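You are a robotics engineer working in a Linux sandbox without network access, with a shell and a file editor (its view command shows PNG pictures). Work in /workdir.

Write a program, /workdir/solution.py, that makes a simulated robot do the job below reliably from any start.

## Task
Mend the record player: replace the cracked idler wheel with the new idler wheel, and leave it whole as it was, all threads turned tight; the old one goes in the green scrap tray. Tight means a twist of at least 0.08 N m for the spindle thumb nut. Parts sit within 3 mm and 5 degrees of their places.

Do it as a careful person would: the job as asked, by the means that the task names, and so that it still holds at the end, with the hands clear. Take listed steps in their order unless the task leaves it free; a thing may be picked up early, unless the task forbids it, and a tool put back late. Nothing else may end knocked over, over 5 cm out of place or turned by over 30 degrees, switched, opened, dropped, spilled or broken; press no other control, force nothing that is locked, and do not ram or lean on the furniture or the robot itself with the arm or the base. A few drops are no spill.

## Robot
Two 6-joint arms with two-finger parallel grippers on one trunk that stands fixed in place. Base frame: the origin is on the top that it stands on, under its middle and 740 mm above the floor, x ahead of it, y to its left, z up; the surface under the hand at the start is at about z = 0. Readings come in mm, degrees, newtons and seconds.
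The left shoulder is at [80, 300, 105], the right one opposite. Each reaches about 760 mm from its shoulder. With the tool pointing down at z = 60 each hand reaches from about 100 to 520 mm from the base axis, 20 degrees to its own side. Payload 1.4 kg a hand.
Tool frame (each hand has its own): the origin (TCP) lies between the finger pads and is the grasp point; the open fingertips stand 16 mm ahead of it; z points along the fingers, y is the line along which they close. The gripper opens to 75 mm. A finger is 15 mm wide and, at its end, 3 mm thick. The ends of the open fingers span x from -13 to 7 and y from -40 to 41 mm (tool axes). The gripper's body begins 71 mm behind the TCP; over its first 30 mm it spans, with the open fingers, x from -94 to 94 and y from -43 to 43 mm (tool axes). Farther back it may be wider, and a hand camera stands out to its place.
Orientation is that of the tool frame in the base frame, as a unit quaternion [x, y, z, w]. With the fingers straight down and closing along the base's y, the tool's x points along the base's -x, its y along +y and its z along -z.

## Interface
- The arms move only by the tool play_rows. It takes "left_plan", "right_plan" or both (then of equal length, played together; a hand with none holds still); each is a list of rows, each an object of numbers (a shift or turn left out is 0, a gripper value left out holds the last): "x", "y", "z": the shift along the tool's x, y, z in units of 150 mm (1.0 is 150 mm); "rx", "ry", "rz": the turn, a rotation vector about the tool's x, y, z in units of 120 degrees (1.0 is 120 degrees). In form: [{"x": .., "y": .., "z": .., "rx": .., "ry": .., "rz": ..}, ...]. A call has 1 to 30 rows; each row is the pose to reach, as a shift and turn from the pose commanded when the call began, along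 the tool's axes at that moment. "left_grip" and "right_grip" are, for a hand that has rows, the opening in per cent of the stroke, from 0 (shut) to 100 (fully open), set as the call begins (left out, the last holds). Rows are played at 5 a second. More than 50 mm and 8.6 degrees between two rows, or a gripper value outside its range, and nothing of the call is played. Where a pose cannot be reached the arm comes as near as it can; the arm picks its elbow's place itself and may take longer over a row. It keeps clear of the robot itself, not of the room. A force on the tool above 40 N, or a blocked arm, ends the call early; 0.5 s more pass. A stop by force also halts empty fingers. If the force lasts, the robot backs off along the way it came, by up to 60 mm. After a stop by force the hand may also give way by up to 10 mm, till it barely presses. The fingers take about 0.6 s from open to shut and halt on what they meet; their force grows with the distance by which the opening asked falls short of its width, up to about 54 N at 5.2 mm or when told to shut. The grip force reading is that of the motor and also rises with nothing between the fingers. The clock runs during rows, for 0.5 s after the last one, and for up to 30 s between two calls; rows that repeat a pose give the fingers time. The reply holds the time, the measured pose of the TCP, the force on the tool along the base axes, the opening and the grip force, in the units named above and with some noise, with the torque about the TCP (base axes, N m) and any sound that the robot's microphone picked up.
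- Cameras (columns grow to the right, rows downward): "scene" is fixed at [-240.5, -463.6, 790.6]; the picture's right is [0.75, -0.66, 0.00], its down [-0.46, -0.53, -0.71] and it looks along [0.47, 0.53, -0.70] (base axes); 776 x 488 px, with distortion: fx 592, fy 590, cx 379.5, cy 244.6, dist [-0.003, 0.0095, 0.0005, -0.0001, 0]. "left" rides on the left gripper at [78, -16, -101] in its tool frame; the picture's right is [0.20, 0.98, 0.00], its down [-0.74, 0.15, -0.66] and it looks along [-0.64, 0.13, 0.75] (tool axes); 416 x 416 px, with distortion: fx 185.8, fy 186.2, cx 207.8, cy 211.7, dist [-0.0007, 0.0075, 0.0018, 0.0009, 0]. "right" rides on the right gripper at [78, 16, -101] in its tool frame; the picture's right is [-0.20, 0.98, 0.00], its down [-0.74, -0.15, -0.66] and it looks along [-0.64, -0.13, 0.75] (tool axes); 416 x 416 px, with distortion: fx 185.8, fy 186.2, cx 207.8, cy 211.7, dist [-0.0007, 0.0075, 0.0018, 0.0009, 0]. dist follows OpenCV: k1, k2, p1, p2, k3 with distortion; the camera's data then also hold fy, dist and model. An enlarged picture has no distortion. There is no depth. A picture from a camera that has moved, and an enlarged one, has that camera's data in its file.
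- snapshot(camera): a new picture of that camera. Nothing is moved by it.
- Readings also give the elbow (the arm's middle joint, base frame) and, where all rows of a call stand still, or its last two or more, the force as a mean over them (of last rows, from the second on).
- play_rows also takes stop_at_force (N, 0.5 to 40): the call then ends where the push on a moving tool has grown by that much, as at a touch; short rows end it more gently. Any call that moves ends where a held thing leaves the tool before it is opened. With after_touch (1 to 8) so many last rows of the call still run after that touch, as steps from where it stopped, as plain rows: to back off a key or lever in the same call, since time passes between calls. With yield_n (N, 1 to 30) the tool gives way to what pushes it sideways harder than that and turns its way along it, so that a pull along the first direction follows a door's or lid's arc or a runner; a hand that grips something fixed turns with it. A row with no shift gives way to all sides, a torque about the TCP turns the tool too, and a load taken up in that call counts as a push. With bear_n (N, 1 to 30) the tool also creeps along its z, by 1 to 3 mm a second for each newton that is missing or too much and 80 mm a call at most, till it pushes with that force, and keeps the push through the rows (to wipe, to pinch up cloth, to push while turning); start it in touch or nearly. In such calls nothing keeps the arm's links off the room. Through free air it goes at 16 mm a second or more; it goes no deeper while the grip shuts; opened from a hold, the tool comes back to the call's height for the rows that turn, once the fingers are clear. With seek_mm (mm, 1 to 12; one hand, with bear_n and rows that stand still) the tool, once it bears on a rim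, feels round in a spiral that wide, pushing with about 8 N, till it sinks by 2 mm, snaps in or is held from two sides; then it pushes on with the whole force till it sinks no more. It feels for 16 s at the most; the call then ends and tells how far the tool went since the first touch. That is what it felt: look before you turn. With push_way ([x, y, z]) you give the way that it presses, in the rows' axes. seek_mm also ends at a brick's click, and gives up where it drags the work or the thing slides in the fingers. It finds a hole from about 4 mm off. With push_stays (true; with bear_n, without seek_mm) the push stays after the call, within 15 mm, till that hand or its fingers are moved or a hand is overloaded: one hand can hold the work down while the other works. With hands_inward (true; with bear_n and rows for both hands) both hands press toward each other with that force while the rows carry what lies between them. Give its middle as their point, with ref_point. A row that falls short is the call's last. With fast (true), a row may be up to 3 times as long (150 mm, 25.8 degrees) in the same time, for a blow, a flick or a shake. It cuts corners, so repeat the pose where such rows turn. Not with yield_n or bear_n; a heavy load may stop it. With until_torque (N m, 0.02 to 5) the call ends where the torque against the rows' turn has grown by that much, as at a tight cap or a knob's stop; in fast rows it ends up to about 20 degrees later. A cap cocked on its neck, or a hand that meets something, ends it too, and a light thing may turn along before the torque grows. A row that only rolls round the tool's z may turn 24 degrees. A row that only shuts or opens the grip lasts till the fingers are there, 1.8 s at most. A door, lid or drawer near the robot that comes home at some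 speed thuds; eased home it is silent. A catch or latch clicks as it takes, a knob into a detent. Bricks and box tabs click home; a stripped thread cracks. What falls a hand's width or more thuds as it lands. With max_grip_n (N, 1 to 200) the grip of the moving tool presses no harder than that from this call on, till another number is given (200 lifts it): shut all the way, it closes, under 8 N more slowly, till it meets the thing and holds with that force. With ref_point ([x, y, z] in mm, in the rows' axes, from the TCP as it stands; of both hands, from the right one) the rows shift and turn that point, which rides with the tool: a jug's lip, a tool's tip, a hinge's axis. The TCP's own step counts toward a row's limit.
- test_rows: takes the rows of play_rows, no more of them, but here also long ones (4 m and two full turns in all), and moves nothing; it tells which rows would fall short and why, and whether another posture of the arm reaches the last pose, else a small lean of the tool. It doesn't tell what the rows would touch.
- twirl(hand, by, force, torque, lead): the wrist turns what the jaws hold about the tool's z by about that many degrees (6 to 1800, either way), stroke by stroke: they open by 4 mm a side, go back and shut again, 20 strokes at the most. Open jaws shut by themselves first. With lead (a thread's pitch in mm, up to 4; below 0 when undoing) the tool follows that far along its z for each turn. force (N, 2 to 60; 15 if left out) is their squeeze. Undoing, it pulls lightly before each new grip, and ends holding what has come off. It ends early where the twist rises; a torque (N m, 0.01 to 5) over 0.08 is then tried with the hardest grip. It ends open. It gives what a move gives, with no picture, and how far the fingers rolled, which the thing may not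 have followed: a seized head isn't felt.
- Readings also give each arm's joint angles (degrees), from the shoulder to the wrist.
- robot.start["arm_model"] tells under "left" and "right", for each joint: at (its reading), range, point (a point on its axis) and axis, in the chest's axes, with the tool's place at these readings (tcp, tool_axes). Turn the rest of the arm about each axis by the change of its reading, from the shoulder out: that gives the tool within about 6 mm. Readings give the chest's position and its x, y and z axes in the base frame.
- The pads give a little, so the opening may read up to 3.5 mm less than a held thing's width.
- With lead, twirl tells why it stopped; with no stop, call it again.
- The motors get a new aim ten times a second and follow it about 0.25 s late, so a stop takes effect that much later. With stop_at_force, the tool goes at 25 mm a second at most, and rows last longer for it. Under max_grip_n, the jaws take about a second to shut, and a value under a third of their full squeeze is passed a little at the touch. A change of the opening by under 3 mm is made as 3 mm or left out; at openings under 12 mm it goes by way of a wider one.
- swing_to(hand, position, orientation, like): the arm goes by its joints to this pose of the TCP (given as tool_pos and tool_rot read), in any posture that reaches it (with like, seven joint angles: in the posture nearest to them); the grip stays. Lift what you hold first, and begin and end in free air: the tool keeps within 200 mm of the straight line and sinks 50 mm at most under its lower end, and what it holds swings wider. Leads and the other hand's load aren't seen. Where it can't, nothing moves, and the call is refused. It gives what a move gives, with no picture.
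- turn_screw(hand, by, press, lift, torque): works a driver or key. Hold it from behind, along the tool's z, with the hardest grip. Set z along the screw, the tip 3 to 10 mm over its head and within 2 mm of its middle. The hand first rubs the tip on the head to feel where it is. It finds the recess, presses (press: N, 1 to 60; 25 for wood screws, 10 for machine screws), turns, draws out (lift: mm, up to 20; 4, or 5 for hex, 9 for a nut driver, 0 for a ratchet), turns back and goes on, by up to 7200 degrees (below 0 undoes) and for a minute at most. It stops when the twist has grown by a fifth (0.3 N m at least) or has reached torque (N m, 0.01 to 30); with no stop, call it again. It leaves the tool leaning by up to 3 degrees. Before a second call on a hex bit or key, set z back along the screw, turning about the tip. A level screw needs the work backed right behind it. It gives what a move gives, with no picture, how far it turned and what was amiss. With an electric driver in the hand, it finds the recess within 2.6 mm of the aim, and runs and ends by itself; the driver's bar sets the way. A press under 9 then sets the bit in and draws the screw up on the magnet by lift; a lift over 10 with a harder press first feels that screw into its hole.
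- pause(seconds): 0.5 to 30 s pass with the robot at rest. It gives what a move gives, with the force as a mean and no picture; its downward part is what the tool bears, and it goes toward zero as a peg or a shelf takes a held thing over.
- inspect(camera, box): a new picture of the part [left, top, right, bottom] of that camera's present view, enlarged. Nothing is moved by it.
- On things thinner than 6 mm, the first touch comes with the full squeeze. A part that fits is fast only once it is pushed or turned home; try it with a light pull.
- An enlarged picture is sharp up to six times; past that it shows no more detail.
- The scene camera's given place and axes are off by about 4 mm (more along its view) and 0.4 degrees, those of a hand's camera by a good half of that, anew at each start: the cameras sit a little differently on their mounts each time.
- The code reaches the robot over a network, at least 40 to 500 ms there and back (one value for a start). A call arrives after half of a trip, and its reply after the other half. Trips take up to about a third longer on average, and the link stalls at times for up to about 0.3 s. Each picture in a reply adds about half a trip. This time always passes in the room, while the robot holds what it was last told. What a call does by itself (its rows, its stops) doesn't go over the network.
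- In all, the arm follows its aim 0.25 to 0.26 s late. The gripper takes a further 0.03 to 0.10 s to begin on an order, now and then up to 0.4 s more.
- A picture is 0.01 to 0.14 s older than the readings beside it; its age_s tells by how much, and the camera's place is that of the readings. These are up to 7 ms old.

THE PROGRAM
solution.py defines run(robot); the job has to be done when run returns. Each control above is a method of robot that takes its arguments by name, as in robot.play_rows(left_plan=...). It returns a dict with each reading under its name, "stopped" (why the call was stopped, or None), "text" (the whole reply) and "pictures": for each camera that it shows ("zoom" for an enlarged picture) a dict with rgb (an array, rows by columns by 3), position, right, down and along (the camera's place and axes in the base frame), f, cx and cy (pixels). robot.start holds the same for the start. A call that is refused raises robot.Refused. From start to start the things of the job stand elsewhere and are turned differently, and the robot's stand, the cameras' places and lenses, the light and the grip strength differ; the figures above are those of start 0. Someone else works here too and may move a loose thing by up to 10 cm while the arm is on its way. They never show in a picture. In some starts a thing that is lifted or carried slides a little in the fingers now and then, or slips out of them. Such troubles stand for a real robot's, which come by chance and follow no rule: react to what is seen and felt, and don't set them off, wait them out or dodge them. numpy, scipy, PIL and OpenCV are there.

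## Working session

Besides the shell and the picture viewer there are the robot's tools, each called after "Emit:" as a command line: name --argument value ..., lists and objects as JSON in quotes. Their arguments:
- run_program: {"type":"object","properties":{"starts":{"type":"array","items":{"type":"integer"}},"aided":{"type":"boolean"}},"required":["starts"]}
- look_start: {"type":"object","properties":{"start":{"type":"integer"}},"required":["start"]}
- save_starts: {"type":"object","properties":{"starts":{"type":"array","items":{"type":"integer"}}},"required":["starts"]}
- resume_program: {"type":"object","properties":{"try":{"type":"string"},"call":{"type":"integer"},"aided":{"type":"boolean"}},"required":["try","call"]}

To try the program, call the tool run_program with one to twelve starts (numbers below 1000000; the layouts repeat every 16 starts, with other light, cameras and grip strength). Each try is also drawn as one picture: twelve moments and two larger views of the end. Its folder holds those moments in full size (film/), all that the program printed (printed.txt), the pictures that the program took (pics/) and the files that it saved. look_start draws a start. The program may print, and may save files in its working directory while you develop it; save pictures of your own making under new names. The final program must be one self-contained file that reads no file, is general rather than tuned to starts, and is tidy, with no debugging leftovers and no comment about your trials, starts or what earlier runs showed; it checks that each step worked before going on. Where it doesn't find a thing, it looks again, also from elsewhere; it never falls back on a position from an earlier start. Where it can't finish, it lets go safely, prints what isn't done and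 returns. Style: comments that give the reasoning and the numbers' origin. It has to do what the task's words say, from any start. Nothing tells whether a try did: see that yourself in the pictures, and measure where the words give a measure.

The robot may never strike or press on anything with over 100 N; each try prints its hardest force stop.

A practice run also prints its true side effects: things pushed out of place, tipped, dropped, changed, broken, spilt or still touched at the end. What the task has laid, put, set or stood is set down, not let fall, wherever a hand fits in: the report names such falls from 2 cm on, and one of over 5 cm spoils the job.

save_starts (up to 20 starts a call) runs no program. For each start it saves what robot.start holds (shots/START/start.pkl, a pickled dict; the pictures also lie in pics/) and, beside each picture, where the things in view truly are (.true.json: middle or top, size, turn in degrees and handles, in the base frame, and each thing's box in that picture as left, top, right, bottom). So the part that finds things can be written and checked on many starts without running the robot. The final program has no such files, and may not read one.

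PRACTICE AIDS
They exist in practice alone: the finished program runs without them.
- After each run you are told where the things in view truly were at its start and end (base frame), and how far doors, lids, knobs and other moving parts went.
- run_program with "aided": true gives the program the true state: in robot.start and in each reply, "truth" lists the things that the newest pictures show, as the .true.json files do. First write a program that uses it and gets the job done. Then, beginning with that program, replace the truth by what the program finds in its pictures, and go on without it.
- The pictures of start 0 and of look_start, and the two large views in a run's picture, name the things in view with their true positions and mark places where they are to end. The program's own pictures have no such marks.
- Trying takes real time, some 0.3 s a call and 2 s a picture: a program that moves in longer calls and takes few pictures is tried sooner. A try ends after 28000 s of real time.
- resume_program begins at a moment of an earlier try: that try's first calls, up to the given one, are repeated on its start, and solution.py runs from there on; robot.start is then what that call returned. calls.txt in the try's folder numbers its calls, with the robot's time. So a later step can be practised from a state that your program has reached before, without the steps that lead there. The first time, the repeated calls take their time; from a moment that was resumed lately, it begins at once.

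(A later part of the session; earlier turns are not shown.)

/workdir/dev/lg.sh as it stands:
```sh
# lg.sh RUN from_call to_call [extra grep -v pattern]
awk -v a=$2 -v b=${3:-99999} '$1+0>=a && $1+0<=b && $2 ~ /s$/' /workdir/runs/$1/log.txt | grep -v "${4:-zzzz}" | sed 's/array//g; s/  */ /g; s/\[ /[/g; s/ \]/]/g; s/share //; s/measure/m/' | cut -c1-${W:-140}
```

Emit:
run_program --starts '[33,34,35,36,37,39,40,41,42,43,44,45]' --aided true

```text
start 33: the program ran to its end; ended at 572 s after 470 calls; force stops 0; side effects: none; picture: runs/025_start33/film.png
truly, at the start (base frame, mm): portable record player middle [224.0, 50.0, 56.0], turned -60.0 degrees; new idler wheel middle [36.0, -159.0, 5.0], turned -87.0 degrees; turntable platter middle [211.0, 80.0, 82.0], turned -60.0 degrees; spindle thumb nut middle [211.0, 80.0, 108.0], turned -60.0 degrees; scrap top [263.0, -175.0, 4.0], turned -90.0 degrees; tent card middle [428.0, -400.0, 25.0], turned -90.0 degrees; green scrap tray middle [263.0, -175.0, 11.0], turned -90.0 degrees; finished oil lamp middle [448.0, -520.0, 111.0], turned -120.0 degrees; shade ring middle [208.0, -390.0, 5.0], turned -70.0 degrees; leaflet middle [514.0, -49.0, 133.0], turned -84.0 degrees; china lamp font middle [178.0, -580.0, 48.0], turned -90.0 degrees; lamp burner middle [81.0, -446.0, 20.0], turned 50.0 degrees
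truly, at the end (base frame, mm): portable record player middle [224.0, 50.0, 56.0], turned -60.0 degrees; turntable platter middle [211.0, 81.0, 82.0], turned -61.0 degrees; spindle thumb nut middle [211.0, 80.0, 108.0], turned -7.0 degrees; cracked idler wheel middle [256.0, -178.0, 9.0], turned -146.0 degrees; scrap top [263.0, -175.0, 4.0], turned -90.0 degrees; shade ring middle [208.0, -390.0, 5.0], turned -70.0 degrees; green scrap tray middle [263.0, -175.0, 11.0], turned -90.0 degrees; tent card middle [428.0, -400.0, 25.0], turned -90.0 degrees; lamp burner middle [81.0, -446.0, 20.0], turned 50.0 degrees; finished oil lamp middle [448.0, -520.0, 111.0], turned -120.0 degrees; china lamp font middle [178.0, -580.0, 48.0], turned -90.0 degrees; leaflet middle [514.0, -49.0, 133.0], turned -84.0 degrees
The record player is mended.

start 34: the program ran to its end; ended at 705 s after 437 calls; force stops 0; side effects: none; picture: runs/025_start34/film.png
truly, at the start (base frame, mm): portable record player middle [250.0, 95.0, 56.0], turned -82.0 degrees; new idler wheel middle [61.0, -89.0, 5.0], turned -78.0 degrees; turntable platter middle [249.0, 128.0, 82.0], turned -82.0 degrees; spindle thumb nut middle [249.0, 128.0, 108.0], turned -82.0 degrees; scrap top [263.0, -175.0, 4.0], turned -90.0 degrees; tent card middle [428.0, -400.0, 25.0], turned -90.0 degrees; green scrap tray middle [263.0, -175.0, 11.0], turned -90.0 degrees; finished oil lamp middle [448.0, -520.0, 111.0], turned -120.0 degrees; shade ring middle [208.0, -390.0, 5.0], turned -70.0 degrees; leaflet middle [506.0, 64.0, 133.0], turned -85.0 degrees
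truly, at the end (base frame, mm): portable record player middle [250.0, 95.0, 56.0], turned -82.0 degrees; turntable platter middle [249.0, 128.0, 82.0], turned -72.0 degrees; spindle thumb nut middle [249.0, 128.0, 108.0], turned -14.0 degrees; cracked idler wheel middle [257.0, -179.0, 9.0], turned -148.0 degrees; scrap top [263.0, -175.0, 4.0], turned -90.0 degrees; shade ring middle [208.0, -390.0, 5.0], turned -70.0 degrees; green scrap tray middle [263.0, -175.0, 11.0], turned -90.0 degrees; tent card middle [428.0, -400.0, 25.0], turned -90.0 degrees; lamp burner middle [81.0, -446.0, 20.0], turned 50.0 degrees; finished oil lamp middle [448.0, -520.0, 111.0], turned -120.0 degrees; china lamp font middle [178.0, -580.0, 48.0], turned -90.0 degrees; leaflet middle [506.0, 64.0, 133.0], turned -85.0 degrees
The record player is mended.

start 35: the program ran to its end; ended at 583 s after 458 calls; force stops 0; side effects: none; picture: runs/025_start35/film.png
truly, at the start (base frame, mm): portable record player middle [197.0, 85.0, 56.0], turned -102.0 degrees; new idler wheel middle [139.0, -185.0, 5.0], turned -51.0 degrees; turntable platter middle [208.0, 116.0, 82.0], turned -102.0 degrees; spindle thumb nut middle [208.0, 116.0, 108.0], turned -102.0 degrees; scrap top [263.0, -175.0, 4.0], turned -90.0 degrees; green scrap tray middle [263.0, -175.0, 11.0], turned -90.0 degrees; shade ring middle [208.0, -390.0, 5.0], turned -70.0 degrees; tent card middle [428.0, -400.0, 25.0], turned -90.0 degrees; finished oil lamp middle [448.0, -520.0, 111.0], turned -120.0 degrees; lamp burner middle [81.0, -446.0, 20.0], turned 50.0 degrees; leaflet middle [455.0, -35.0, 133.0], turned -96.0 degrees; china lamp font middle [178.0, -580.0, 48.0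], turned -90.0 degrees
truly, at the end (base frame, mm): portable record player middle [197.0, 85.0, 56.0], turned -102.0 degrees; turntable platter middle [208.0, 116.0, 82.0], turned -103.0 degrees; spindle thumb nut middle [208.0, 116.0, 108.0], turned -64.0 degrees; cracked idler wheel middle [256.0, -179.0, 9.0], turned -147.0 degrees; scrap top [263.0, -175.0, 4.0], turned -90.0 degrees; shade ring middle [208.0, -390.0, 5.0], turned -70.0 degrees; green scrap tray middle [263.0, -175.0, 11.0], turned -90.0 degrees; tent card middle [428.0, -400.0, 25.0], turned -90.0 degrees; lamp burner middle [81.0, -446.0, 20.0], turned 50.0 degrees; finished oil lamp middle [448.0, -520.0, 111.0], turned -120.0 degrees; china lamp font middle [178.0, -580.0, 48.0], turned -90.0 degrees; leaflet middle [455.0, -35.0, 133.0], turned -96.0 degrees
The record player is mended.

start 36: the program ran to its end; ended at 612 s after 609 calls; force stops 0; side effects: none; picture: runs/025_start36/film.png
truly, at the start (base frame, mm): portable record player middle [249.0, 72.0, 56.0], turned -103.0 degrees; new idler wheel middle [152.0, -244.0, 5.0], turned -78.0 degrees; turntable platter middle [260.0, 103.0, 82.0], turned -103.0 degrees; spindle thumb nut middle [260.0, 103.0, 108.0], turned -103.0 degrees; scrap top [263.0, -175.0, 4.0], turned -90.0 degrees; tent card middle [428.0, -400.0, 25.0], turned -90.0 degrees; green scrap tray middle [263.0, -175.0, 11.0], turned -90.0 degrees; finished oil lamp middle [448.0, -520.0, 111.0], turned -120.0 degrees; shade ring middle [208.0, -390.0, 5.0], turned -70.0 degrees; leaflet middle [501.0, -5.0, 133.0], turned -91.0 degrees; china lamp font middle [178.0, -580.0, 48.0], turned -90.0 degrees; lamp burner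 middle [81.0, -446.0, 20.0], turned 50.0 degrees
truly, at the end (base frame, mm): portable record player middle [249.0, 73.0, 56.0], turned -103.0 degrees; turntable platter middle [260.0, 103.0, 82.0], turned -104.0 degrees; spindle thumb nut middle [260.0, 103.0, 108.0], turned -82.0 degrees; cracked idler wheel middle [256.0, -178.0, 9.0], turned -150.0 degrees; scrap top [263.0, -175.0, 4.0], turned -90.0 degrees; shade ring middle [208.0, -390.0, 5.0], turned -70.0 degrees; green scrap tray middle [263.0, -175.0, 11.0], turned -90.0 degrees; tent card middle [428.0, -400.0, 25.0], turned -90.0 degrees; lamp burner middle [81.0, -446.0, 20.0], turned 50.0 degrees; finished oil lamp middle [448.0, -520.0, 111.0], turned -120.0 degrees; china lamp font middle [178.0, -580.0, 48.0], turned -90.0 degrees; leaflet middle [501.0, -5.0, 133.0], turned -91.0 degrees
The record player is mended.

start 37: the program ran to its end; ended at 648 s after 540 calls; force stops 0; side effects: none; picture: runs/025_start37/film.png
truly, at the start (base frame, mm): portable record player middle [269.0, 64.0, 56.0], turned -94.0 degrees; new idler wheel middle [143.0, -203.0, 5.0], turned -115.0 degrees; turntable platter middle [275.0, 95.0, 82.0], turned -94.0 degrees; spindle thumb nut middle [275.0, 95.0, 108.0], turned -94.0 degrees; scrap top [263.0, -175.0, 4.0], turned -90.0 degrees; tent card middle [428.0, -400.0, 25.0], turned -90.0 degrees; green scrap tray middle [263.0, -175.0, 11.0], turned -90.0 degrees; finished oil lamp middle [448.0, -520.0, 111.0], turned -120.0 degrees; shade ring middle [208.0, -390.0, 5.0], turned -70.0 degrees; leaflet middle [506.0, -46.0, 133.0], turned -86.0 degrees; china lamp font middle [178.0, -580.0, 48.0], turned -90.0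 degrees; lamp burner middle [81.0, -446.0, 20.0], turned 50.0 degrees
truly, at the end (base frame, mm): portable record player middle [269.0, 64.0, 56.0], turned -94.0 degrees; turntable platter middle [275.0, 96.0, 82.0], turned -90.0 degrees; spindle thumb nut middle [275.0, 95.0, 108.0], turned 64.0 degrees; cracked idler wheel middle [257.0, -178.0, 9.0], turned -147.0 degrees; scrap top [263.0, -175.0, 4.0], turned -90.0 degrees; shade ring middle [208.0, -390.0, 5.0], turned -70.0 degrees; green scrap tray middle [263.0, -175.0, 11.0], turned -90.0 degrees; tent card middle [428.0, -400.0, 25.0], turned -90.0 degrees; lamp burner middle [81.0, -446.0, 20.0], turned 50.0 degrees; finished oil lamp middle [448.0, -520.0, 111.0], turned -120.0 degrees; china lamp font middle [178.0, -580.0, 48.0], turned -90.0 degrees; leaflet middle [506.0, -46.0, 133.0], turned -86.0 degrees
The record player is mended.

start 39: the program ran to its end; ended at 552 s after 466 calls; force stops 0; side effects: none; picture: runs/025_start39/film.png
truly, at the start (base frame, mm): portable record player middle [248.0, 51.0, 56.0], turned -76.0 degrees; new idler wheel middle [70.0, -85.0, 5.0], turned -66.0 degrees; turntable platter middle [245.0, 83.0, 82.0], turned -76.0 degrees; spindle thumb nut middle [245.0, 83.0, 108.0], turned -76.0 degrees; scrap top [263.0, -175.0, 4.0], turned -90.0 degrees; tent card middle [428.0, -400.0, 25.0], turned -90.0 degrees; green scrap tray middle [263.0, -175.0, 11.0], turned -90.0 degrees; finished oil lamp middle [448.0, -520.0, 111.0], turned -120.0 degrees; leaflet middle [522.0, -99.0, 133.0], turned -93.0 degrees; shade ring middle [208.0, -390.0, 5.0], turned -70.0 degrees; china lamp font middle [178.0, -580.0, 48.0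], turned -90.0 degrees; lamp burner middle [81.0, -446.0, 20.0], turned 50.0 degrees
truly, at the end (base frame, mm): portable record player middle [249.0, 51.0, 56.0], turned -76.0 degrees; turntable platter middle [245.0, 84.0, 82.0], turned -77.0 degrees; spindle thumb nut middle [245.0, 83.0, 108.0], turned -30.0 degrees; cracked idler wheel middle [257.0, -179.0, 9.0], turned -140.0 degrees; scrap top [263.0, -177.0, 4.0], turned -90.0 degrees; shade ring middle [208.0, -390.0, 5.0], turned -70.0 degrees; green scrap tray middle [263.0, -177.0, 11.0], turned -90.0 degrees; tent card middle [428.0, -400.0, 25.0], turned -90.0 degrees; lamp burner middle [81.0, -446.0, 20.0], turned 50.0 degrees; finished oil lamp middle [448.0, -520.0, 111.0], turned -120.0 degrees; china lamp font middle [178.0, -580.0, 48.0], turned -90.0 degrees; leaflet middle [522.0, -99.0, 133.0], turned -93.0 degrees
The record player is mended.

start 40: the program ran to its end; ended at 661 s after 506 calls; force stops 0; side effects: none; picture: runs/025_start40/film.png
truly, at the start (base frame, mm): portable record player middle [220.0, 53.0, 56.0], turned -82.0 degrees; new idler wheel middle [48.0, -115.0, 5.0], turned -99.0 degrees; turntable platter middle [220.0, 85.0, 82.0], turned -82.0 degrees; spindle thumb nut middle [220.0, 85.0, 108.0], turned -82.0 degrees; scrap top [263.0, -175.0, 4.0], turned -90.0 degrees; tent card middle [428.0, -400.0, 25.0], turned -90.0 degrees; green scrap tray middle [263.0, -175.0, 11.0], turned -90.0 degrees; finished oil lamp middle [448.0, -520.0, 111.0], turned -120.0 degrees; shade ring middle [208.0, -390.0, 5.0], turned -70.0 degrees; leaflet middle [461.0, 79.0, 133.0], turned -88.0 degrees; china lamp font middle [178.0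, -580.0, 48.0], turned -90.0 degrees; lamp burner middle [81.0, -446.0, 20.0], turned 50.0 degrees
truly, at the end (base frame, mm): portable record player middle [220.0, 53.0, 56.0], turned -82.0 degrees; turntable platter middle [220.0, 85.0, 82.0], turned -80.0 degrees; spindle thumb nut middle [220.0, 85.0, 108.0], turned -23.0 degrees; cracked idler wheel middle [255.0, -181.0, 9.0], turned -152.0 degrees; scrap top [263.0, -175.0, 4.0], turned -90.0 degrees; shade ring middle [208.0, -390.0, 5.0], turned -70.0 degrees; green scrap tray middle [263.0, -175.0, 11.0], turned -90.0 degrees; tent card middle [428.0, -400.0, 25.0], turned -90.0 degrees; lamp burner middle [81.0, -446.0, 20.0], turned 50.0 degrees; finished oil lamp middle [448.0, -520.0, 111.0], turned -120.0 degrees; leaflet middle [461.0, 79.0, 133.0], turned -88.0 degrees; china lamp font middle [178.0, -580.0, 48.0], turned -90.0 degrees
The record player is mended.

start 41: the program ran to its end; ended at 651 s after 467 calls; force stops 0; side effects: none; picture: runs/025_start41/film.png
truly, at the start (base frame, mm): portable record player middle [230.0, 65.0, 56.0], turned -59.0 degrees; new idler wheel middle [142.0, -203.0, 5.0], turned -107.0 degrees; turntable platter middle [217.0, 95.0, 82.0], turned -59.0 degrees; spindle thumb nut middle [217.0, 95.0, 108.0], turned -59.0 degrees; tent card middle [428.0, -400.0, 25.0], turned -90.0 degrees; green scrap tray middle [263.0, -175.0, 11.0], turned -90.0 degrees; finished oil lamp middle [448.0, -520.0, 111.0], turned -120.0 degrees; leaflet middle [522.0, 83.0, 133.0], turned -91.0 degrees; shade ring middle [208.0, -390.0, 5.0], turned -70.0 degrees
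truly, at the end (base frame, mm): portable record player middle [230.0, 65.0, 56.0], turned -59.0 degrees; turntable platter middle [217.0, 95.0, 82.0], turned -60.0 degrees; spindle thumb nut middle [217.0, 95.0, 108.0], turned -19.0 degrees; cracked idler wheel middle [256.0, -179.0, 9.0], turned -146.0 degrees; scrap top [263.0, -175.0, 4.0], turned -90.0 degrees; shade ring middle [208.0, -390.0, 5.0], turned -70.0 degrees; green scrap tray middle [263.0, -175.0, 11.0], turned -90.0 degrees; tent card middle [428.0, -400.0, 25.0], turned -90.0 degrees; finished oil lamp middle [448.0, -520.0, 111.0], turned -120.0 degrees; china lamp font middle [178.0, -580.0, 48.0], turned -90.0 degrees; leaflet middle [522.0, 83.0, 133.0], turned -91.0 degrees
The record player is mended.

start 42: the program ran to its end; ended at 631 s after 470 calls; force stops 0; side effects: none; picture: runs/025_start42/film.png
truly, at the start (base frame, mm): portable record player middle [242.0, 54.0, 56.0], turned -73.0 degrees; new idler wheel middle [69.0, -161.0, 5.0], turned -62.0 degrees; turntable platter middle [236.0, 85.0, 82.0], turned -73.0 degrees; spindle thumb nut middle [236.0, 85.0, 108.0], turned -73.0 degrees; scrap top [263.0, -175.0, 4.0], turned -90.0 degrees; tent card middle [428.0, -400.0, 25.0], turned -90.0 degrees; green scrap tray middle [263.0, -175.0, 11.0], turned -90.0 degrees; leaflet middle [511.0, 99.0, 133.0], turned -93.0 degrees; finished oil lamp middle [448.0, -520.0, 111.0], turned -120.0 degrees; shade ring middle [208.0, -390.0, 5.0], turned -70.0 degrees
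truly, at the end (base frame, mm): portable record player middle [242.0, 54.0, 56.0], turned -73.0 degrees; turntable platter middle [236.0, 86.0, 82.0], turned -27.0 degrees; spindle thumb nut middle [236.0, 85.0, 108.0], turned -48.0 degrees; cracked idler wheel middle [257.0, -179.0, 9.0], turned -147.0 degrees; scrap top [263.0, -175.0, 4.0], turned -90.0 degrees; shade ring middle [208.0, -390.0, 5.0], turned -70.0 degrees; green scrap tray middle [263.0, -175.0, 11.0], turned -90.0 degrees; tent card middle [428.0, -400.0, 25.0], turned -90.0 degrees; finished oil lamp middle [448.0, -520.0, 111.0], turned -120.0 degrees; china lamp font middle [178.0, -580.0, 48.0], turned -90.0 degrees; leaflet middle [511.0, 99.0, 133.0], turned -93.0 degrees
The record player is mended.

start 43: the program ran to its end; ended at 354 s after 214 calls; force stops 0; side effects: none; picture: runs/025_start43/film.png
truly, at the start (base frame, mm): portable record player middle [198.0, 69.0, 56.0], turned -74.0 degrees; new idler wheel middle [53.0, -152.0, 5.0], turned -57.0 degrees; turntable platter middle [192.0, 101.0, 82.0], turned -74.0 degrees; spindle thumb nut middle [192.0, 101.0, 108.0], turned -74.0 degrees; scrap top [263.0, -175.0, 4.0], turned -90.0 degrees; tent card middle [428.0, -400.0, 25.0], turned -90.0 degrees; leaflet middle [503.0, 107.0, 133.0], turned -97.0 degrees; green scrap tray middle [263.0, -175.0, 11.0], turned -90.0 degrees; finished oil lamp middle [448.0, -520.0, 111.0], turned -120.0 degrees; shade ring middle [208.0, -390.0, 5.0], turned -70.0 degrees
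truly, at the end (base frame, mm): portable record player middle [198.0, 69.0, 56.0], turned -74.0 degrees; new idler wheel middle [53.0, -152.0, 5.0], turned -57.0 degrees; turntable platter middle [237.0, 153.0, 89.0], turned -57.0 degrees; idler clip middle [167.0, 54.0, 77.0], turned -74.0 degrees; cracked idler wheel middle [167.0, 54.0, 66.0], turned -74.0 degrees; scrap top [263.0, -175.0, 4.0], turned -90.0 degrees; shade ring middle [208.0, -390.0, 5.0], turned -70.0 degrees; green scrap tray middle [263.0, -175.0, 11.0], turned -90.0 degrees; tent card middle [428.0, -400.0, 25.0], turned -90.0 degrees; lamp burner middle [81.0, -446.0, 20.0], turned 50.0 degrees; china lamp font middle [178.0, -580.0, 48.0], turned -90.0 degrees; finished oil lamp middle [448.0, -520.0, 111.0], turned -120.0 degrees; leaflet middle [503.0, 107.0, 133.0], turned -97.0 degrees
Stopped, since the platter is not where it was.  Not done: take the platter off; take the idler clip off; put the cracked wheel into the scrap tray; fit the new wheel; fit the idler clip; fit the platter; screw the thumb nut tight; take the hands clear.

start 44: the program ran to its end; ended at 515 s after 459 calls; force stops 0; side effects: none; picture: runs/025_start44/film.png
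truly, at the start (base frame, mm): portable record player middle [293.0, 57.0, 56.0], turned -90.0 degrees; new idler wheel middle [129.0, -124.0, 5.0], turned -94.0 degrees; turntable platter middle [297.0, 89.0, 82.0], turned -90.0 degrees; spindle thumb nut middle [297.0, 89.0, 108.0], turned -90.0 degrees; scrap top [263.0, -175.0, 4.0], turned -90.0 degrees; tent card middle [428.0, -400.0, 25.0], turned -90.0 degrees; green scrap tray middle [263.0, -175.0, 11.0], turned -90.0 degrees; finished oil lamp middle [448.0, -520.0, 111.0], turned -120.0 degrees; shade ring middle [208.0, -390.0, 5.0], turned -70.0 degrees; leaflet middle [536.0, 85.0, 133.0], turned -91.0 degrees
truly, at the end (base frame, mm): portable record player middle [293.0, 57.0, 56.0], turned -90.0 degrees; turntable platter middle [297.0, 89.0, 82.0], turned -90.0 degrees; spindle thumb nut middle [297.0, 89.0, 108.0], turned -53.0 degrees; cracked idler wheel middle [258.0, -178.0, 9.0], turned -150.0 degrees; scrap top [263.0, -175.0, 4.0], turned -90.0 degrees; shade ring middle [208.0, -390.0, 5.0], turned -70.0 degrees; green scrap tray middle [263.0, -175.0, 11.0], turned -90.0 degrees; tent card middle [428.0, -400.0, 25.0], turned -90.0 degrees; lamp burner middle [81.0, -446.0, 20.0], turned 50.0 degrees; finished oil lamp middle [448.0, -520.0, 111.0], turned -120.0 degrees; china lamp font middle [178.0, -580.0, 48.0], turned -90.0 degrees; leaflet middle [536.0, 85.0, 133.0], turned -91.0 degrees
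The record player is mended.

start 45: the program ran to its end; ended at 600 s after 464 calls; force stops 0; side effects: none; picture: runs/025_start45/film.png
truly, at the start (base frame, mm): portable record player middle [214.0, 34.0, 56.0], turned -87.0 degrees; new idler wheel middle [135.0, -194.0, 5.0], turned -125.0 degrees; turntable platter middle [216.0, 66.0, 82.0], turned -87.0 degrees; spindle thumb nut middle [216.0, 66.0, 108.0], turned -87.0 degrees; scrap top [263.0, -175.0, 4.0], turned -90.0 degrees; tent card middle [428.0, -400.0, 25.0], turned -90.0 degrees; green scrap tray middle [263.0, -175.0, 11.0], turned -90.0 degrees; finished oil lamp middle [448.0, -520.0, 111.0], turned -120.0 degrees; shade ring middle [208.0, -390.0, 5.0], turned -70.0 degrees; leaflet middle [495.0, -19.0, 133.0], turned -82.0 degrees; china lamp font middle [178.0, -580.0, 48.0], turned -90.0 degrees; lamp burner middle [81.0, -446.0, 20.0], turned 50.0 degrees
truly, at the end (base frame, mm): portable record player middle [214.0, 34.0, 56.0], turned -87.0 degrees; turntable platter middle [216.0, 66.0, 82.0], turned -88.0 degrees; spindle thumb nut middle [216.0, 66.0, 108.0], turned -23.0 degrees; cracked idler wheel middle [256.0, -177.0, 9.0], turned -146.0 degrees; scrap top [263.0, -175.0, 4.0], turned -90.0 degrees; shade ring middle [208.0, -390.0, 5.0], turned -70.0 degrees; green scrap tray middle [263.0, -175.0, 11.0], turned -90.0 degrees; tent card middle [428.0, -400.0, 25.0], turned -90.0 degrees; lamp burner middle [81.0, -446.0, 20.0], turned 50.0 degrees; finished oil lamp middle [448.0, -520.0, 111.0], turned -120.0 degrees; china lamp font middle [178.0, -580.0, 48.0], turned -90.0 degrees; leaflet middle [495.0, -19.0, 133.0], turned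 -82.0 degrees
The record player is mended.
```

```bash
cd /workdir; grep -c SETBACK runs/025_start*/log.txt | tr '\n' ' '; echo; grep -H SETBACK runs/025_start*/log.txt | cut -c10-120; n=$(grep -n "CHECKPOINT 3" runs/025_start43/log.txt | head -1 | cut -d: -f1); sed -n "$n,$((n+62))p" runs/025_start43/log.txt | cut -c1-200
```

```text
runs/025_start33/log.txt:0 runs/025_start34/log.txt:0 runs/025_start35/log.txt:0 runs/025_start36/log.txt:1 runs/025_start37/log.txt:3 runs/025_start39/log.txt:0 runs/025_start40/log.txt:0 runs/025_start41/log.txt:1 runs/025_start42/log.txt:1 runs/025_start43/log.txt:8 runs/025_start44/log.txt:1 runs/025_start45/log.txt:0 
start36/log.txt:447 426s SETBACK the thumb nut slipped out of the fingers
start37/log.txt:99 163s SETBACK stopped in row 3 (left hand): the held thing left the tool; the commanded pose 
start37/log.txt:109 176s SETBACK the thumb nut is not on the spindle
start37/log.txt:131 193s SETBACK the thumb nut is not where it was
start41/log.txt:212 314s SETBACK the new wheel is not where it was
start42/log.txt:295 401s SETBACK the platter is not where it was
start43/log.txt:124 235s SETBACK the platter slipped out of the fingers
start43/log.txt:135 246s SETBACK the platter is not where it was
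start43/log.txt:147 260s SETBACK the platter is not where it was
start43/log.txt:159 274s SETBACK the platter is not where it was
start43/log.txt:171 290s SETBACK the platter is not where it was
start43/log.txt:183 306s SETBACK the platter is not where it was
start43/log.txt:194 324s SETBACK the record player is not where it was
start43/log.txt:209 344s SETBACK the platter is not where it was
start44/log.txt:314 348s SETBACK the platter is not home
106 210s === CHECKPOINT 3
107 210s   turn -0 slope 6 room 12.0 10
109 216s   player left share 0.98 1.00 [ 0.05  1.97  0.4  -0.07  0.35  0.4 ]
110 216s   measure platter share 1.00 [ 0.13  0.38  0.03  0.07  0.24 -0.  ]
112 219s   player left share 0.98 1.00 [-0.    0.47  0.13  0.14  0.18 -0.06]
113 219s   measure platter share 1.00 [-0.18 -0.15  0.23  0.01  0.24  0.  ]
115 223s   player left share 0.96 0.98 [ 0.39  0.28 -0.65  0.25  0.11 -0.1 ]
116 223s   measure platter share 0.96 [-0.02  0.01  0.19  0.01  0.26  0.  ]
116 223s reach [ 0.79 -0.43 -0.83  0.15  0.11  0.06]
117 226s shut platter 36.6
118 226s   player left share 0.98 1.00 [-0.24  0.47 -0.18  0.4   0.2  -0.03]
119 226s   measure platter share 0.99 [-0.1  -0.09  0.11 -0.01  0.25  0.  ]
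119 226s   hold [-2.04 -0.46 47.86]
120 230s lifted 47.3 of 52.0
123 230s   turn 10 slope 6 room 11.8 10
124 235s !! play_rows ['stopped in row 6 (left hand): the held thing left the tool; the commanded pose is now the measured one']
124 235s SETBACK the platter slipped out of the fingers
128 239s   turn 20 slope 0 room 11.5 10
130 241s   find platter [247.11 201.07  57.8 ] [(array([245., 153.,  58.]), 0.86), (array([231., 149.,  58.]), 0.5), (array([235., 165.,  58.]), 0.45)]
131 241s   measure platter share 0.99 [-12.63   2.53  10.76  -8.01  17.11   0.  ]
132 241s   turn -0 slope 6 room 12.0 10
134 246s   player left share 0.95 0.92 [ 0.5   1.1  -0.86 -0.12 -0.58  0.15]
135 246s   measure platter share 0.19 [ 0.23  0.12 -0.15 -0.    0.01 -0.  ]
135 246s SETBACK the platter is not where it was
140 253s   turn 0 slope 0 room 12.0 10
142 255s   find platter [232.48 155.6   57.8 ] [(array([244., 152.,  58.]), 0.86), (array([228., 148.,  58.]), 0.5), (array([244., 168.,  58.]), 0.46)]
143 255s   measure platter share 0.96 [-12.05   2.84  11.2   -7.98  16.97  -0.  ]
144 255s   turn -30 slope 6 room 11.5 10
146 260s   player left share 0.77 0.85 [ 1.31  0.38 -0.47 -0.54 -0.58  0.19]
147 260s   measure platter share 0.26 [13.01 -3.51  0.11 -0.01 -0.01 -0.  ]
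147 260s SETBACK the platter is not where it was
152 267s   turn 0 slope 0 room 12.0 10
154 269s   find platter [232.44 154.44  57.8 ] [(array([247., 153.,  58.]), 0.85), (array([228., 150.,  58.]), 0.54), (array([228., 166.,  58.]), 0.44)]
155 269s   measure platter share 0.96 [-13.76   2.83  11.11  -7.88  16.86  -0.  ]
156 269s   turn 30 slope 6 room 11.5 10
158 274s   player left share 0.90 0.98 [ 1.03 -0.48 -1.42  0.36 -0.56  0.41]
159 274s   measure platter share 0.31 [14.99  3.8   0.05 -0.    0.   -0.  ]
159 274s SETBACK the platter is not where it was
164 281s   turn 0 slope 0 room 12.0 10
166 284s   find platter [233.34 155.93  57.8 ] [(array([245., 152.,  58.]), 0.87), (array([229., 148.,  58.]), 0.51), (array([225., 164.,  58.]), 0.46)]
167 284s   measure platter share 0.98 [-13.74   1.92  11.22  -8.11  17.04  -0.  ]
168 284s   turn -60 slope 6 room 11.0 10
170 290s   player left share 0.61 1.00 [ 1.24  0.65  1.18 -0.12 -0.13  0.26]
171 290s   measure platter share 0.28 [11.36 -3.54 -0.03 -0.01  0.01 -0.  ]
171 290s SETBACK the platter is not where it was
176 296s   turn 0 slope 0 room 12.0 10
178 300s   find platter [231.6  153.85  57.8 ] [(array([246., 154.,  58.]), 0.86), (array([228., 150.,  58.]), 0.51), (array([280., 144.,   0.]), 0.44)]
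179 300s   measure platter share 0.97 [-12.27   1.48  11.37  -7.99  16.83  -0.  ]
180 300s   turn 70 slope 6 room 10.8 10
182 306s   player left share 0.97 0.97 [-0.08 -0.11  0.3   0.09  0.08 -0.04]
183 306s   measure platter share 0.33 [14.92  8.96 -0.04 -0.01  0.01 -0.  ]
183 306s SETBACK the platter is not where it was
188 313s   turn 0 slope 0 room 12.0 10
190 317s   find platter [233.33 155.33  57.8 ] [(array([245., 151.,  58.]), 0.88), (array([229., 147.,  58.]), 0.51), (array([225., 163.,  58.]), 0.46)]
191 317s   measure platter share 0.96 [-13.76   2.55  11.27  -8.12  17.    -0.  ]
192 317s   turn -91 slope 6 room 10.5 10
194 324s   player left share 0.53 0.91 [-0.72  0.48  1.02 -0.37 -0.12  0.57]
194 324s   player left share 0.54 0.94 [ 0.12  0.59  3.3  -0.36 -0.77  0.62]
194 324s SETBACK the record player is not where it was
199 330s   turn 0 slope 0 room 12.0 10
201 334s   player left share 0.98 0.97 [ 1.14 -0.72 -0.22 -0.38 -0.63 -0.31]
201 334s   player left share 0.55 0.77 [-11.24   8.64  -3.42   2.84   1.44   3.06]
201 334s   player left share 0.98 0.97 [ 3.48  1.86 -0.23 -0.38 -0.62 -0.31]
```

View /workdir/runs/025_start43/film.png

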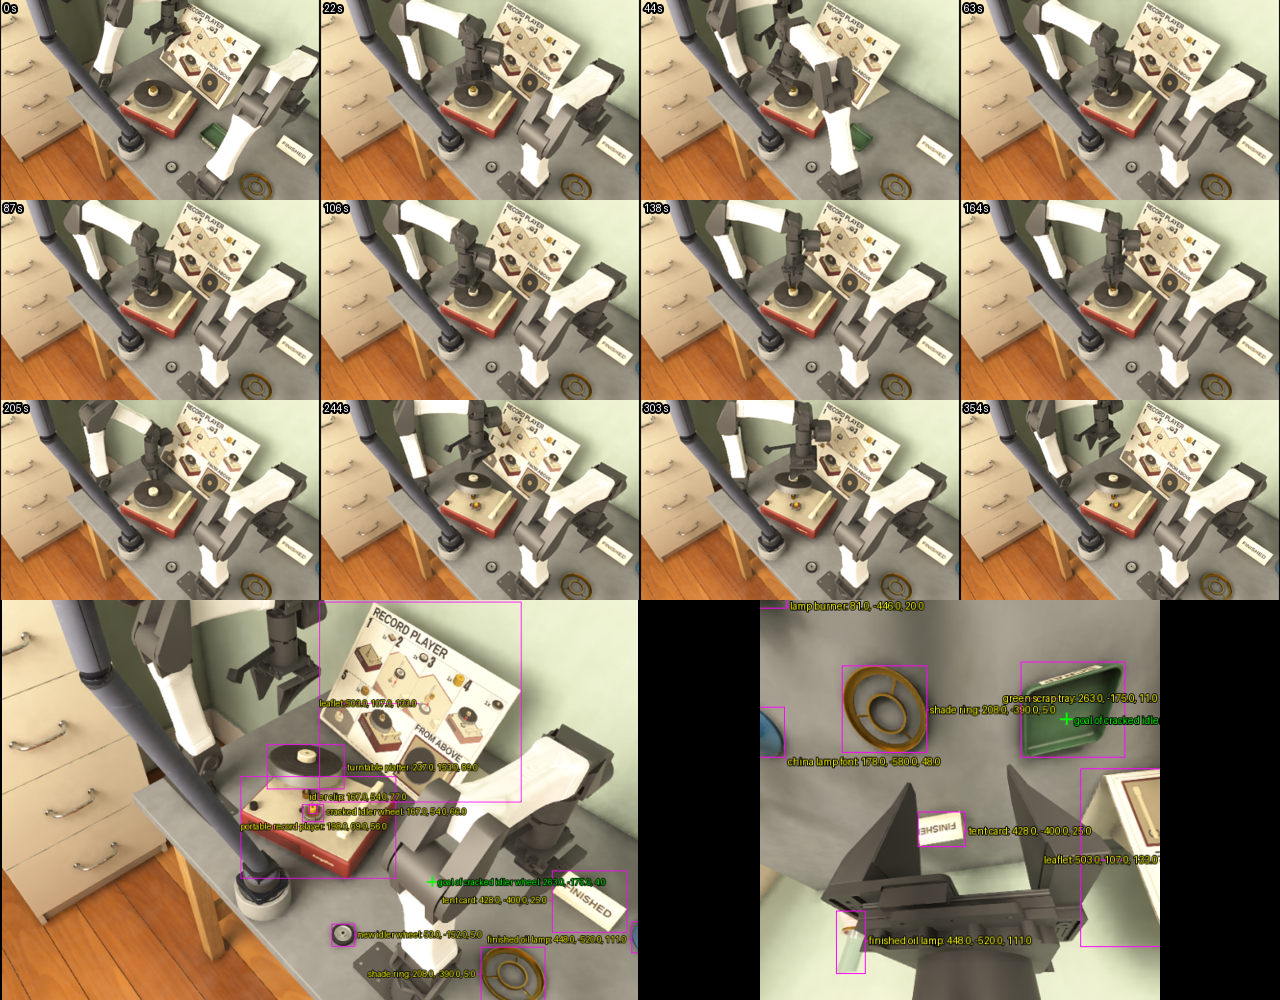

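```bash
cd /workdir && W=165 sh dev/lg.sh 025_start37 96 142 "player left"; echo; W=165 sh dev/lg.sh 025_start36 440 470 "player left"
```

```text
96 156s m thumb nut 0.92 [0.24 0.07 -0.12 0.03 0.01 0.]
96 156s at nut z 109.99 [-0.11 0.57 0.56 -0.08 -0.13 0.28]
97 158s shut thumb nut 23.6
99 163s !! play_rows ['stopped in row 3 (left hand): the held thing left the tool; the commanded pose is now the md one']
99 163s SETBACK stopped in row 3 (left hand): the held thing left the tool; the commanded pose is now the md one
109 176s m thumb nut 0.21 [-0.98 -0.89 -0.02 0. -0. 0.]
109 176s SETBACK the thumb nut is not on the spindle
114 181s turn 0 slope 0 room 12.0 10
118 185s m thumb nut 0.23 [0.19 0.82 0.76 -0. 0. -0.]
119 185s m thumb nut 0.19 [0.68 -0.37 0.04 -0. 0. 0.]
120 185s m thumb nut 0.22 [0.25 0.34 1.18 -0. -0. -0.]
121 185s turn 0 slope 0 room 12.0 10
123 188s find thumb nut [265.37 90.76 102.] [(([276., 79., 102.]), 1.0), (([287., 72., 88.]), 1.0), (([352., 40., 0.]), 0.56)]
124 188s m thumb nut 0.82 [-0.97 -0.19 2.09 -0.13 -0.07 0.]
125 188s turn 0 slope 0 room 12.0 10
128 191s m thumb nut 0.75 [0.79 -0.07 0.03 -0. -0. -0.]
131 193s m thumb nut 0.56 [0.88 -0.59 0.02 -0. -0. 0.]
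131 193s SETBACK the thumb nut is not where it was
136 198s turn 0 slope 0 room 12.0 10
138 199s find thumb nut [275.99 79.09 102.] [(([275., 79., 102.]), 1.0), (([282., 75., 88.]), 1.0), (([294., 76., 88.]), 0.51)]
139 199s m thumb nut 0.83 [-1.23 0.76 2.43 -0.18 -0.18 0.]
140 199s turn -30 slope 0 room 11.5 10

441 419s m thumb nut 0.99 [-0.23 -1.35 -0.24 0.08 0.33 0.]
443 420s m thumb nut 0.96 [0.24 -0.09 0.1 -0.06 0.18 -0.]
443 420s reach [0.56 -0.31 1. -0.03 -0.09 0.06]
444 422s shut thumb nut 22.4
445 422s m thumb nut 0.94 [-0.73 0.21 0.16 0.06 0.12 -0.]
445 422s hold [-0.36 -0.23 18.66]
446 424s lifted 14.4 of 15.0
447 426s !! play_rows ['stopped in row 4 (left hand): the held thing left the tool; the commanded pose is now the md one']
447 426s SETBACK the thumb nut slipped out of the fingers
451 429s turn 0 slope 0 room 12.0 10
453 433s find thumb nut [334.41 224.47 0.] [(([351., 221., 0.]), 1.0), (([487., 127., 0.]), 1.0), (([361., 221., 0.]), 0.7)]
454 433s m thumb nut 0.86 [-0.49 -0.12 -0.95 0.1 0.13 0.]
455 433s turn 100 slope 0 room 2.8 10
457 440s m thumb nut 0.95 [1.88 0.92 -1.46 0.2 0.42 -0.]
459 441s m thumb nut 0.97 [0.71 -0.69 -0.08 0.03 0.31 0.]
461 443s m thumb nut 0.94 [-0.92 -1.68 -0.27 -0.09 0.26 -0.]
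461 443s reach [-0.8 -0.77 -0.36 0.02 0.38 0.15]
462 445s shut thumb nut 23.9
463 445s m thumb nut 0.85 [0.47 -0.1 -0.27 -0.01 0.11 -0.]
463 445s hold [0.01 0.77 19.94]
464 446s lifted 14.5 of 15.0
467 450s m spindle 0.70 [0.51 0.2 0. 0. 0. 0.]
467 450s spindle [-0.31 0.45]
469 450s m thumb nut 0.86 [-0.05 0. -0.01 -0.02 0.11 -0.]
469 450s hold [0.03 0.76 19.95] slope 0.5
```

```bash
cd /workdir && W=165 sh dev/lg.sh 025_start44 296 330 "player left"; echo; W=165 sh dev/lg.sh 025_start42 290 302 "player left"
```

```text
298 335s m platter 0.90 [-0.05 0.07 -0.03 0.08 0.07 -0.]
298 335s hold [-0.55 -0.53 47.3] slope 0.6
298 335s align [1.18 1.05 3.7 -0.46 -0.43 0.5]
301 337s m platter 0.89 [-0. 0.01 -0.02 0.03 0.02 -0.]
301 337s hold [-0.57 -0.55 47.31] slope 0.7
301 337s align [0.68 -0.69 4.2 -0.61 -0.41 -0.14]
304 339s m platter 0.90 [0.02 -0. 0.03 -0. -0.02 -0.]
304 339s hold [-0.57 -0.55 47.28] slope 0.2
304 339s align [-0.31 -0.05 2.96 -0.09 -0.23 0.01]
307 341s m platter 0.88 [-0.03 -0.01 -0.02 -0.03 0.03 0.]
307 341s hold [-0.55 -0.55 47.3] slope 0.3
307 341s entered 9.4 [-0.48 0.37 -0.24 -0.25]
308 344s press 7.0 behind 7.0 load z 62.0 None [2.8, -2.6, 3.8]
313 348s m platter 0.93 [-0.93 1. -4.88 -0.1 -0.06 0.]
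314 348s m platter 0.93 [-0.94 1. -4.98 -0.09 -0.07 0.]
314 348s SETBACK the platter is not home
319 352s turn 0 slope 0 room 12.0 10
323 354s m platter 0.91 [-0.14 0.56 1.03 -0.42 0.52 -0.]
323 354s === CHECKPOINT 9
324 354s turn 0 slope 0 room 12.0 10
326 361s find thumb nut [338.34 230.41 0.] [(([340., 233., 0.]), 1.0), (([347., 239., 0.]), 0.78), (([368., 188., 0.]), 0.68)]
327 361s m thumb nut 0.77 [-1.27 0.26 2.36 -0.03 -0.07 -0.]
328 361s turn 80 slope 0 room 10.7 10
330 367s m thumb nut 0.92 [-0.75 -1.32 1.06 -0.1 0.39 0.]

291 396s find platter [246.95 320.22 0.] [(([249., 325., 0.]), 0.98), (([231., 318., 0.]), 0.42), (([268., 235., 0.]), 0.4)]
292 396s m platter 1.00 [-3.02 -2.07 -0.8 0.6 1.41 -0.]
293 396s turn 0 slope 6 room 12.0 10
295 401s m platter 0.15 [1.79 -3.28 -7.2 -0.88 0.23 -0.]
295 401s SETBACK the platter is not where it was
300 406s turn 0 slope 0 room 12.0 10
302 408s find platter [245.53 322.96 0.] [(([203., 300., 0.]), 0.83), (([266., 238., 0.]), 0.4), (([266., 227., 0.]), 0.4)]
```

```bash
cd /workdir && cp -r src src_025 && sed -n 60,107p src/a_geometry.py && grep -n "scan(" src/*.py
```

```text
    return np.degrees(np.arctan2(vector[1], vector[0]))


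def wrap(angle):
    return (angle + 180) % 360 - 180


def slope(pose):
    """The angle between the pose's z and the vertical."""
    return np.degrees(np.arccos(np.clip(pose[2, 2], -1, 1)))


def ring(radius, z, angles, centre=(0, 0)):
    a = np.radians(angles)
    return np.c_[centre[0] + radius * np.cos(a), centre[1] + radius * np.sin(a), np.full(len(a), z)]


class Solid:
    """A convex body that can hide things from a camera or be in the hand's way."""

    def __init__(self, corners):
        self.corners = np.array(corners, float)
        self.planes = np.unique(ConvexHull(self.corners).equations.round(6), axis=0)

    @classmethod
    def box(cls, xs, ys, zs):
        return cls([(x, y, z) for x in xs for y in ys for z in zs])

    @classmethod
    def drum(cls, radius, zs, centre=(0, 0)):
        return cls(np.vstack([ring(radius, z, np.arange(0, 360, 18), centre) for z in zs]))

    def moved(self, pose):
        return Solid(apply(pose, self.corners))

    def distance(self, points):
        """Negative inside; outside it errs on the short side."""
        return (points @ self.planes[:, :3].T + self.planes[:, 3]).max(-1)

    def hides(self, points, eye):
        start = points @ self.planes[:, :3].T + self.planes[:, 3]
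        gain = self.planes[:, :3] @ eye + self.planes[:, 3] - start
        cross = -start / np.where(np.abs(gain) < 1e-9, 1e-9, gain)
        enters = np.where(gain <= -1e-9, cross, 0).max(1)
        leaves = np.where(gain > -1e-9, cross, 1).min(1)
        return np.maximum(enters, 0) < np.minimum(leaves, 1)


src/b_vision.py:119:def scan(picture, view, thing, places, yaws=(0,)):
src/e_bench.py:189:            yield from (arm.view @ pose for pose, _ in scan(picture, arm.view, self.player, grid(below, 140, 4), yaws))
src/e_bench.py:193:        for hub, _ in scan(picture, arm.view, self.platter, grid(below + [0, 0, self.platter.seat], 160, 4)):
src/e_bench.py:198:                yield from (view @ pose for pose, _ in scan(picture, view, self.player, np.zeros((1, 3)), yaws))
src/e_bench.py:275:        for pose, _ in scan(picture, arm.view, thing, grid(guess[:3, 3], search, max(1, thing.gap / 4)),
src/e_bench.py:335:        found = scan(picture, inv(picture.pose), thing, self.resting_places(thing, places), self.yaws_of(thing))
src/e_bench.py:359:            found = scan(arm.picture(), arm.view, thing, places, self.yaws_of(thing))
```

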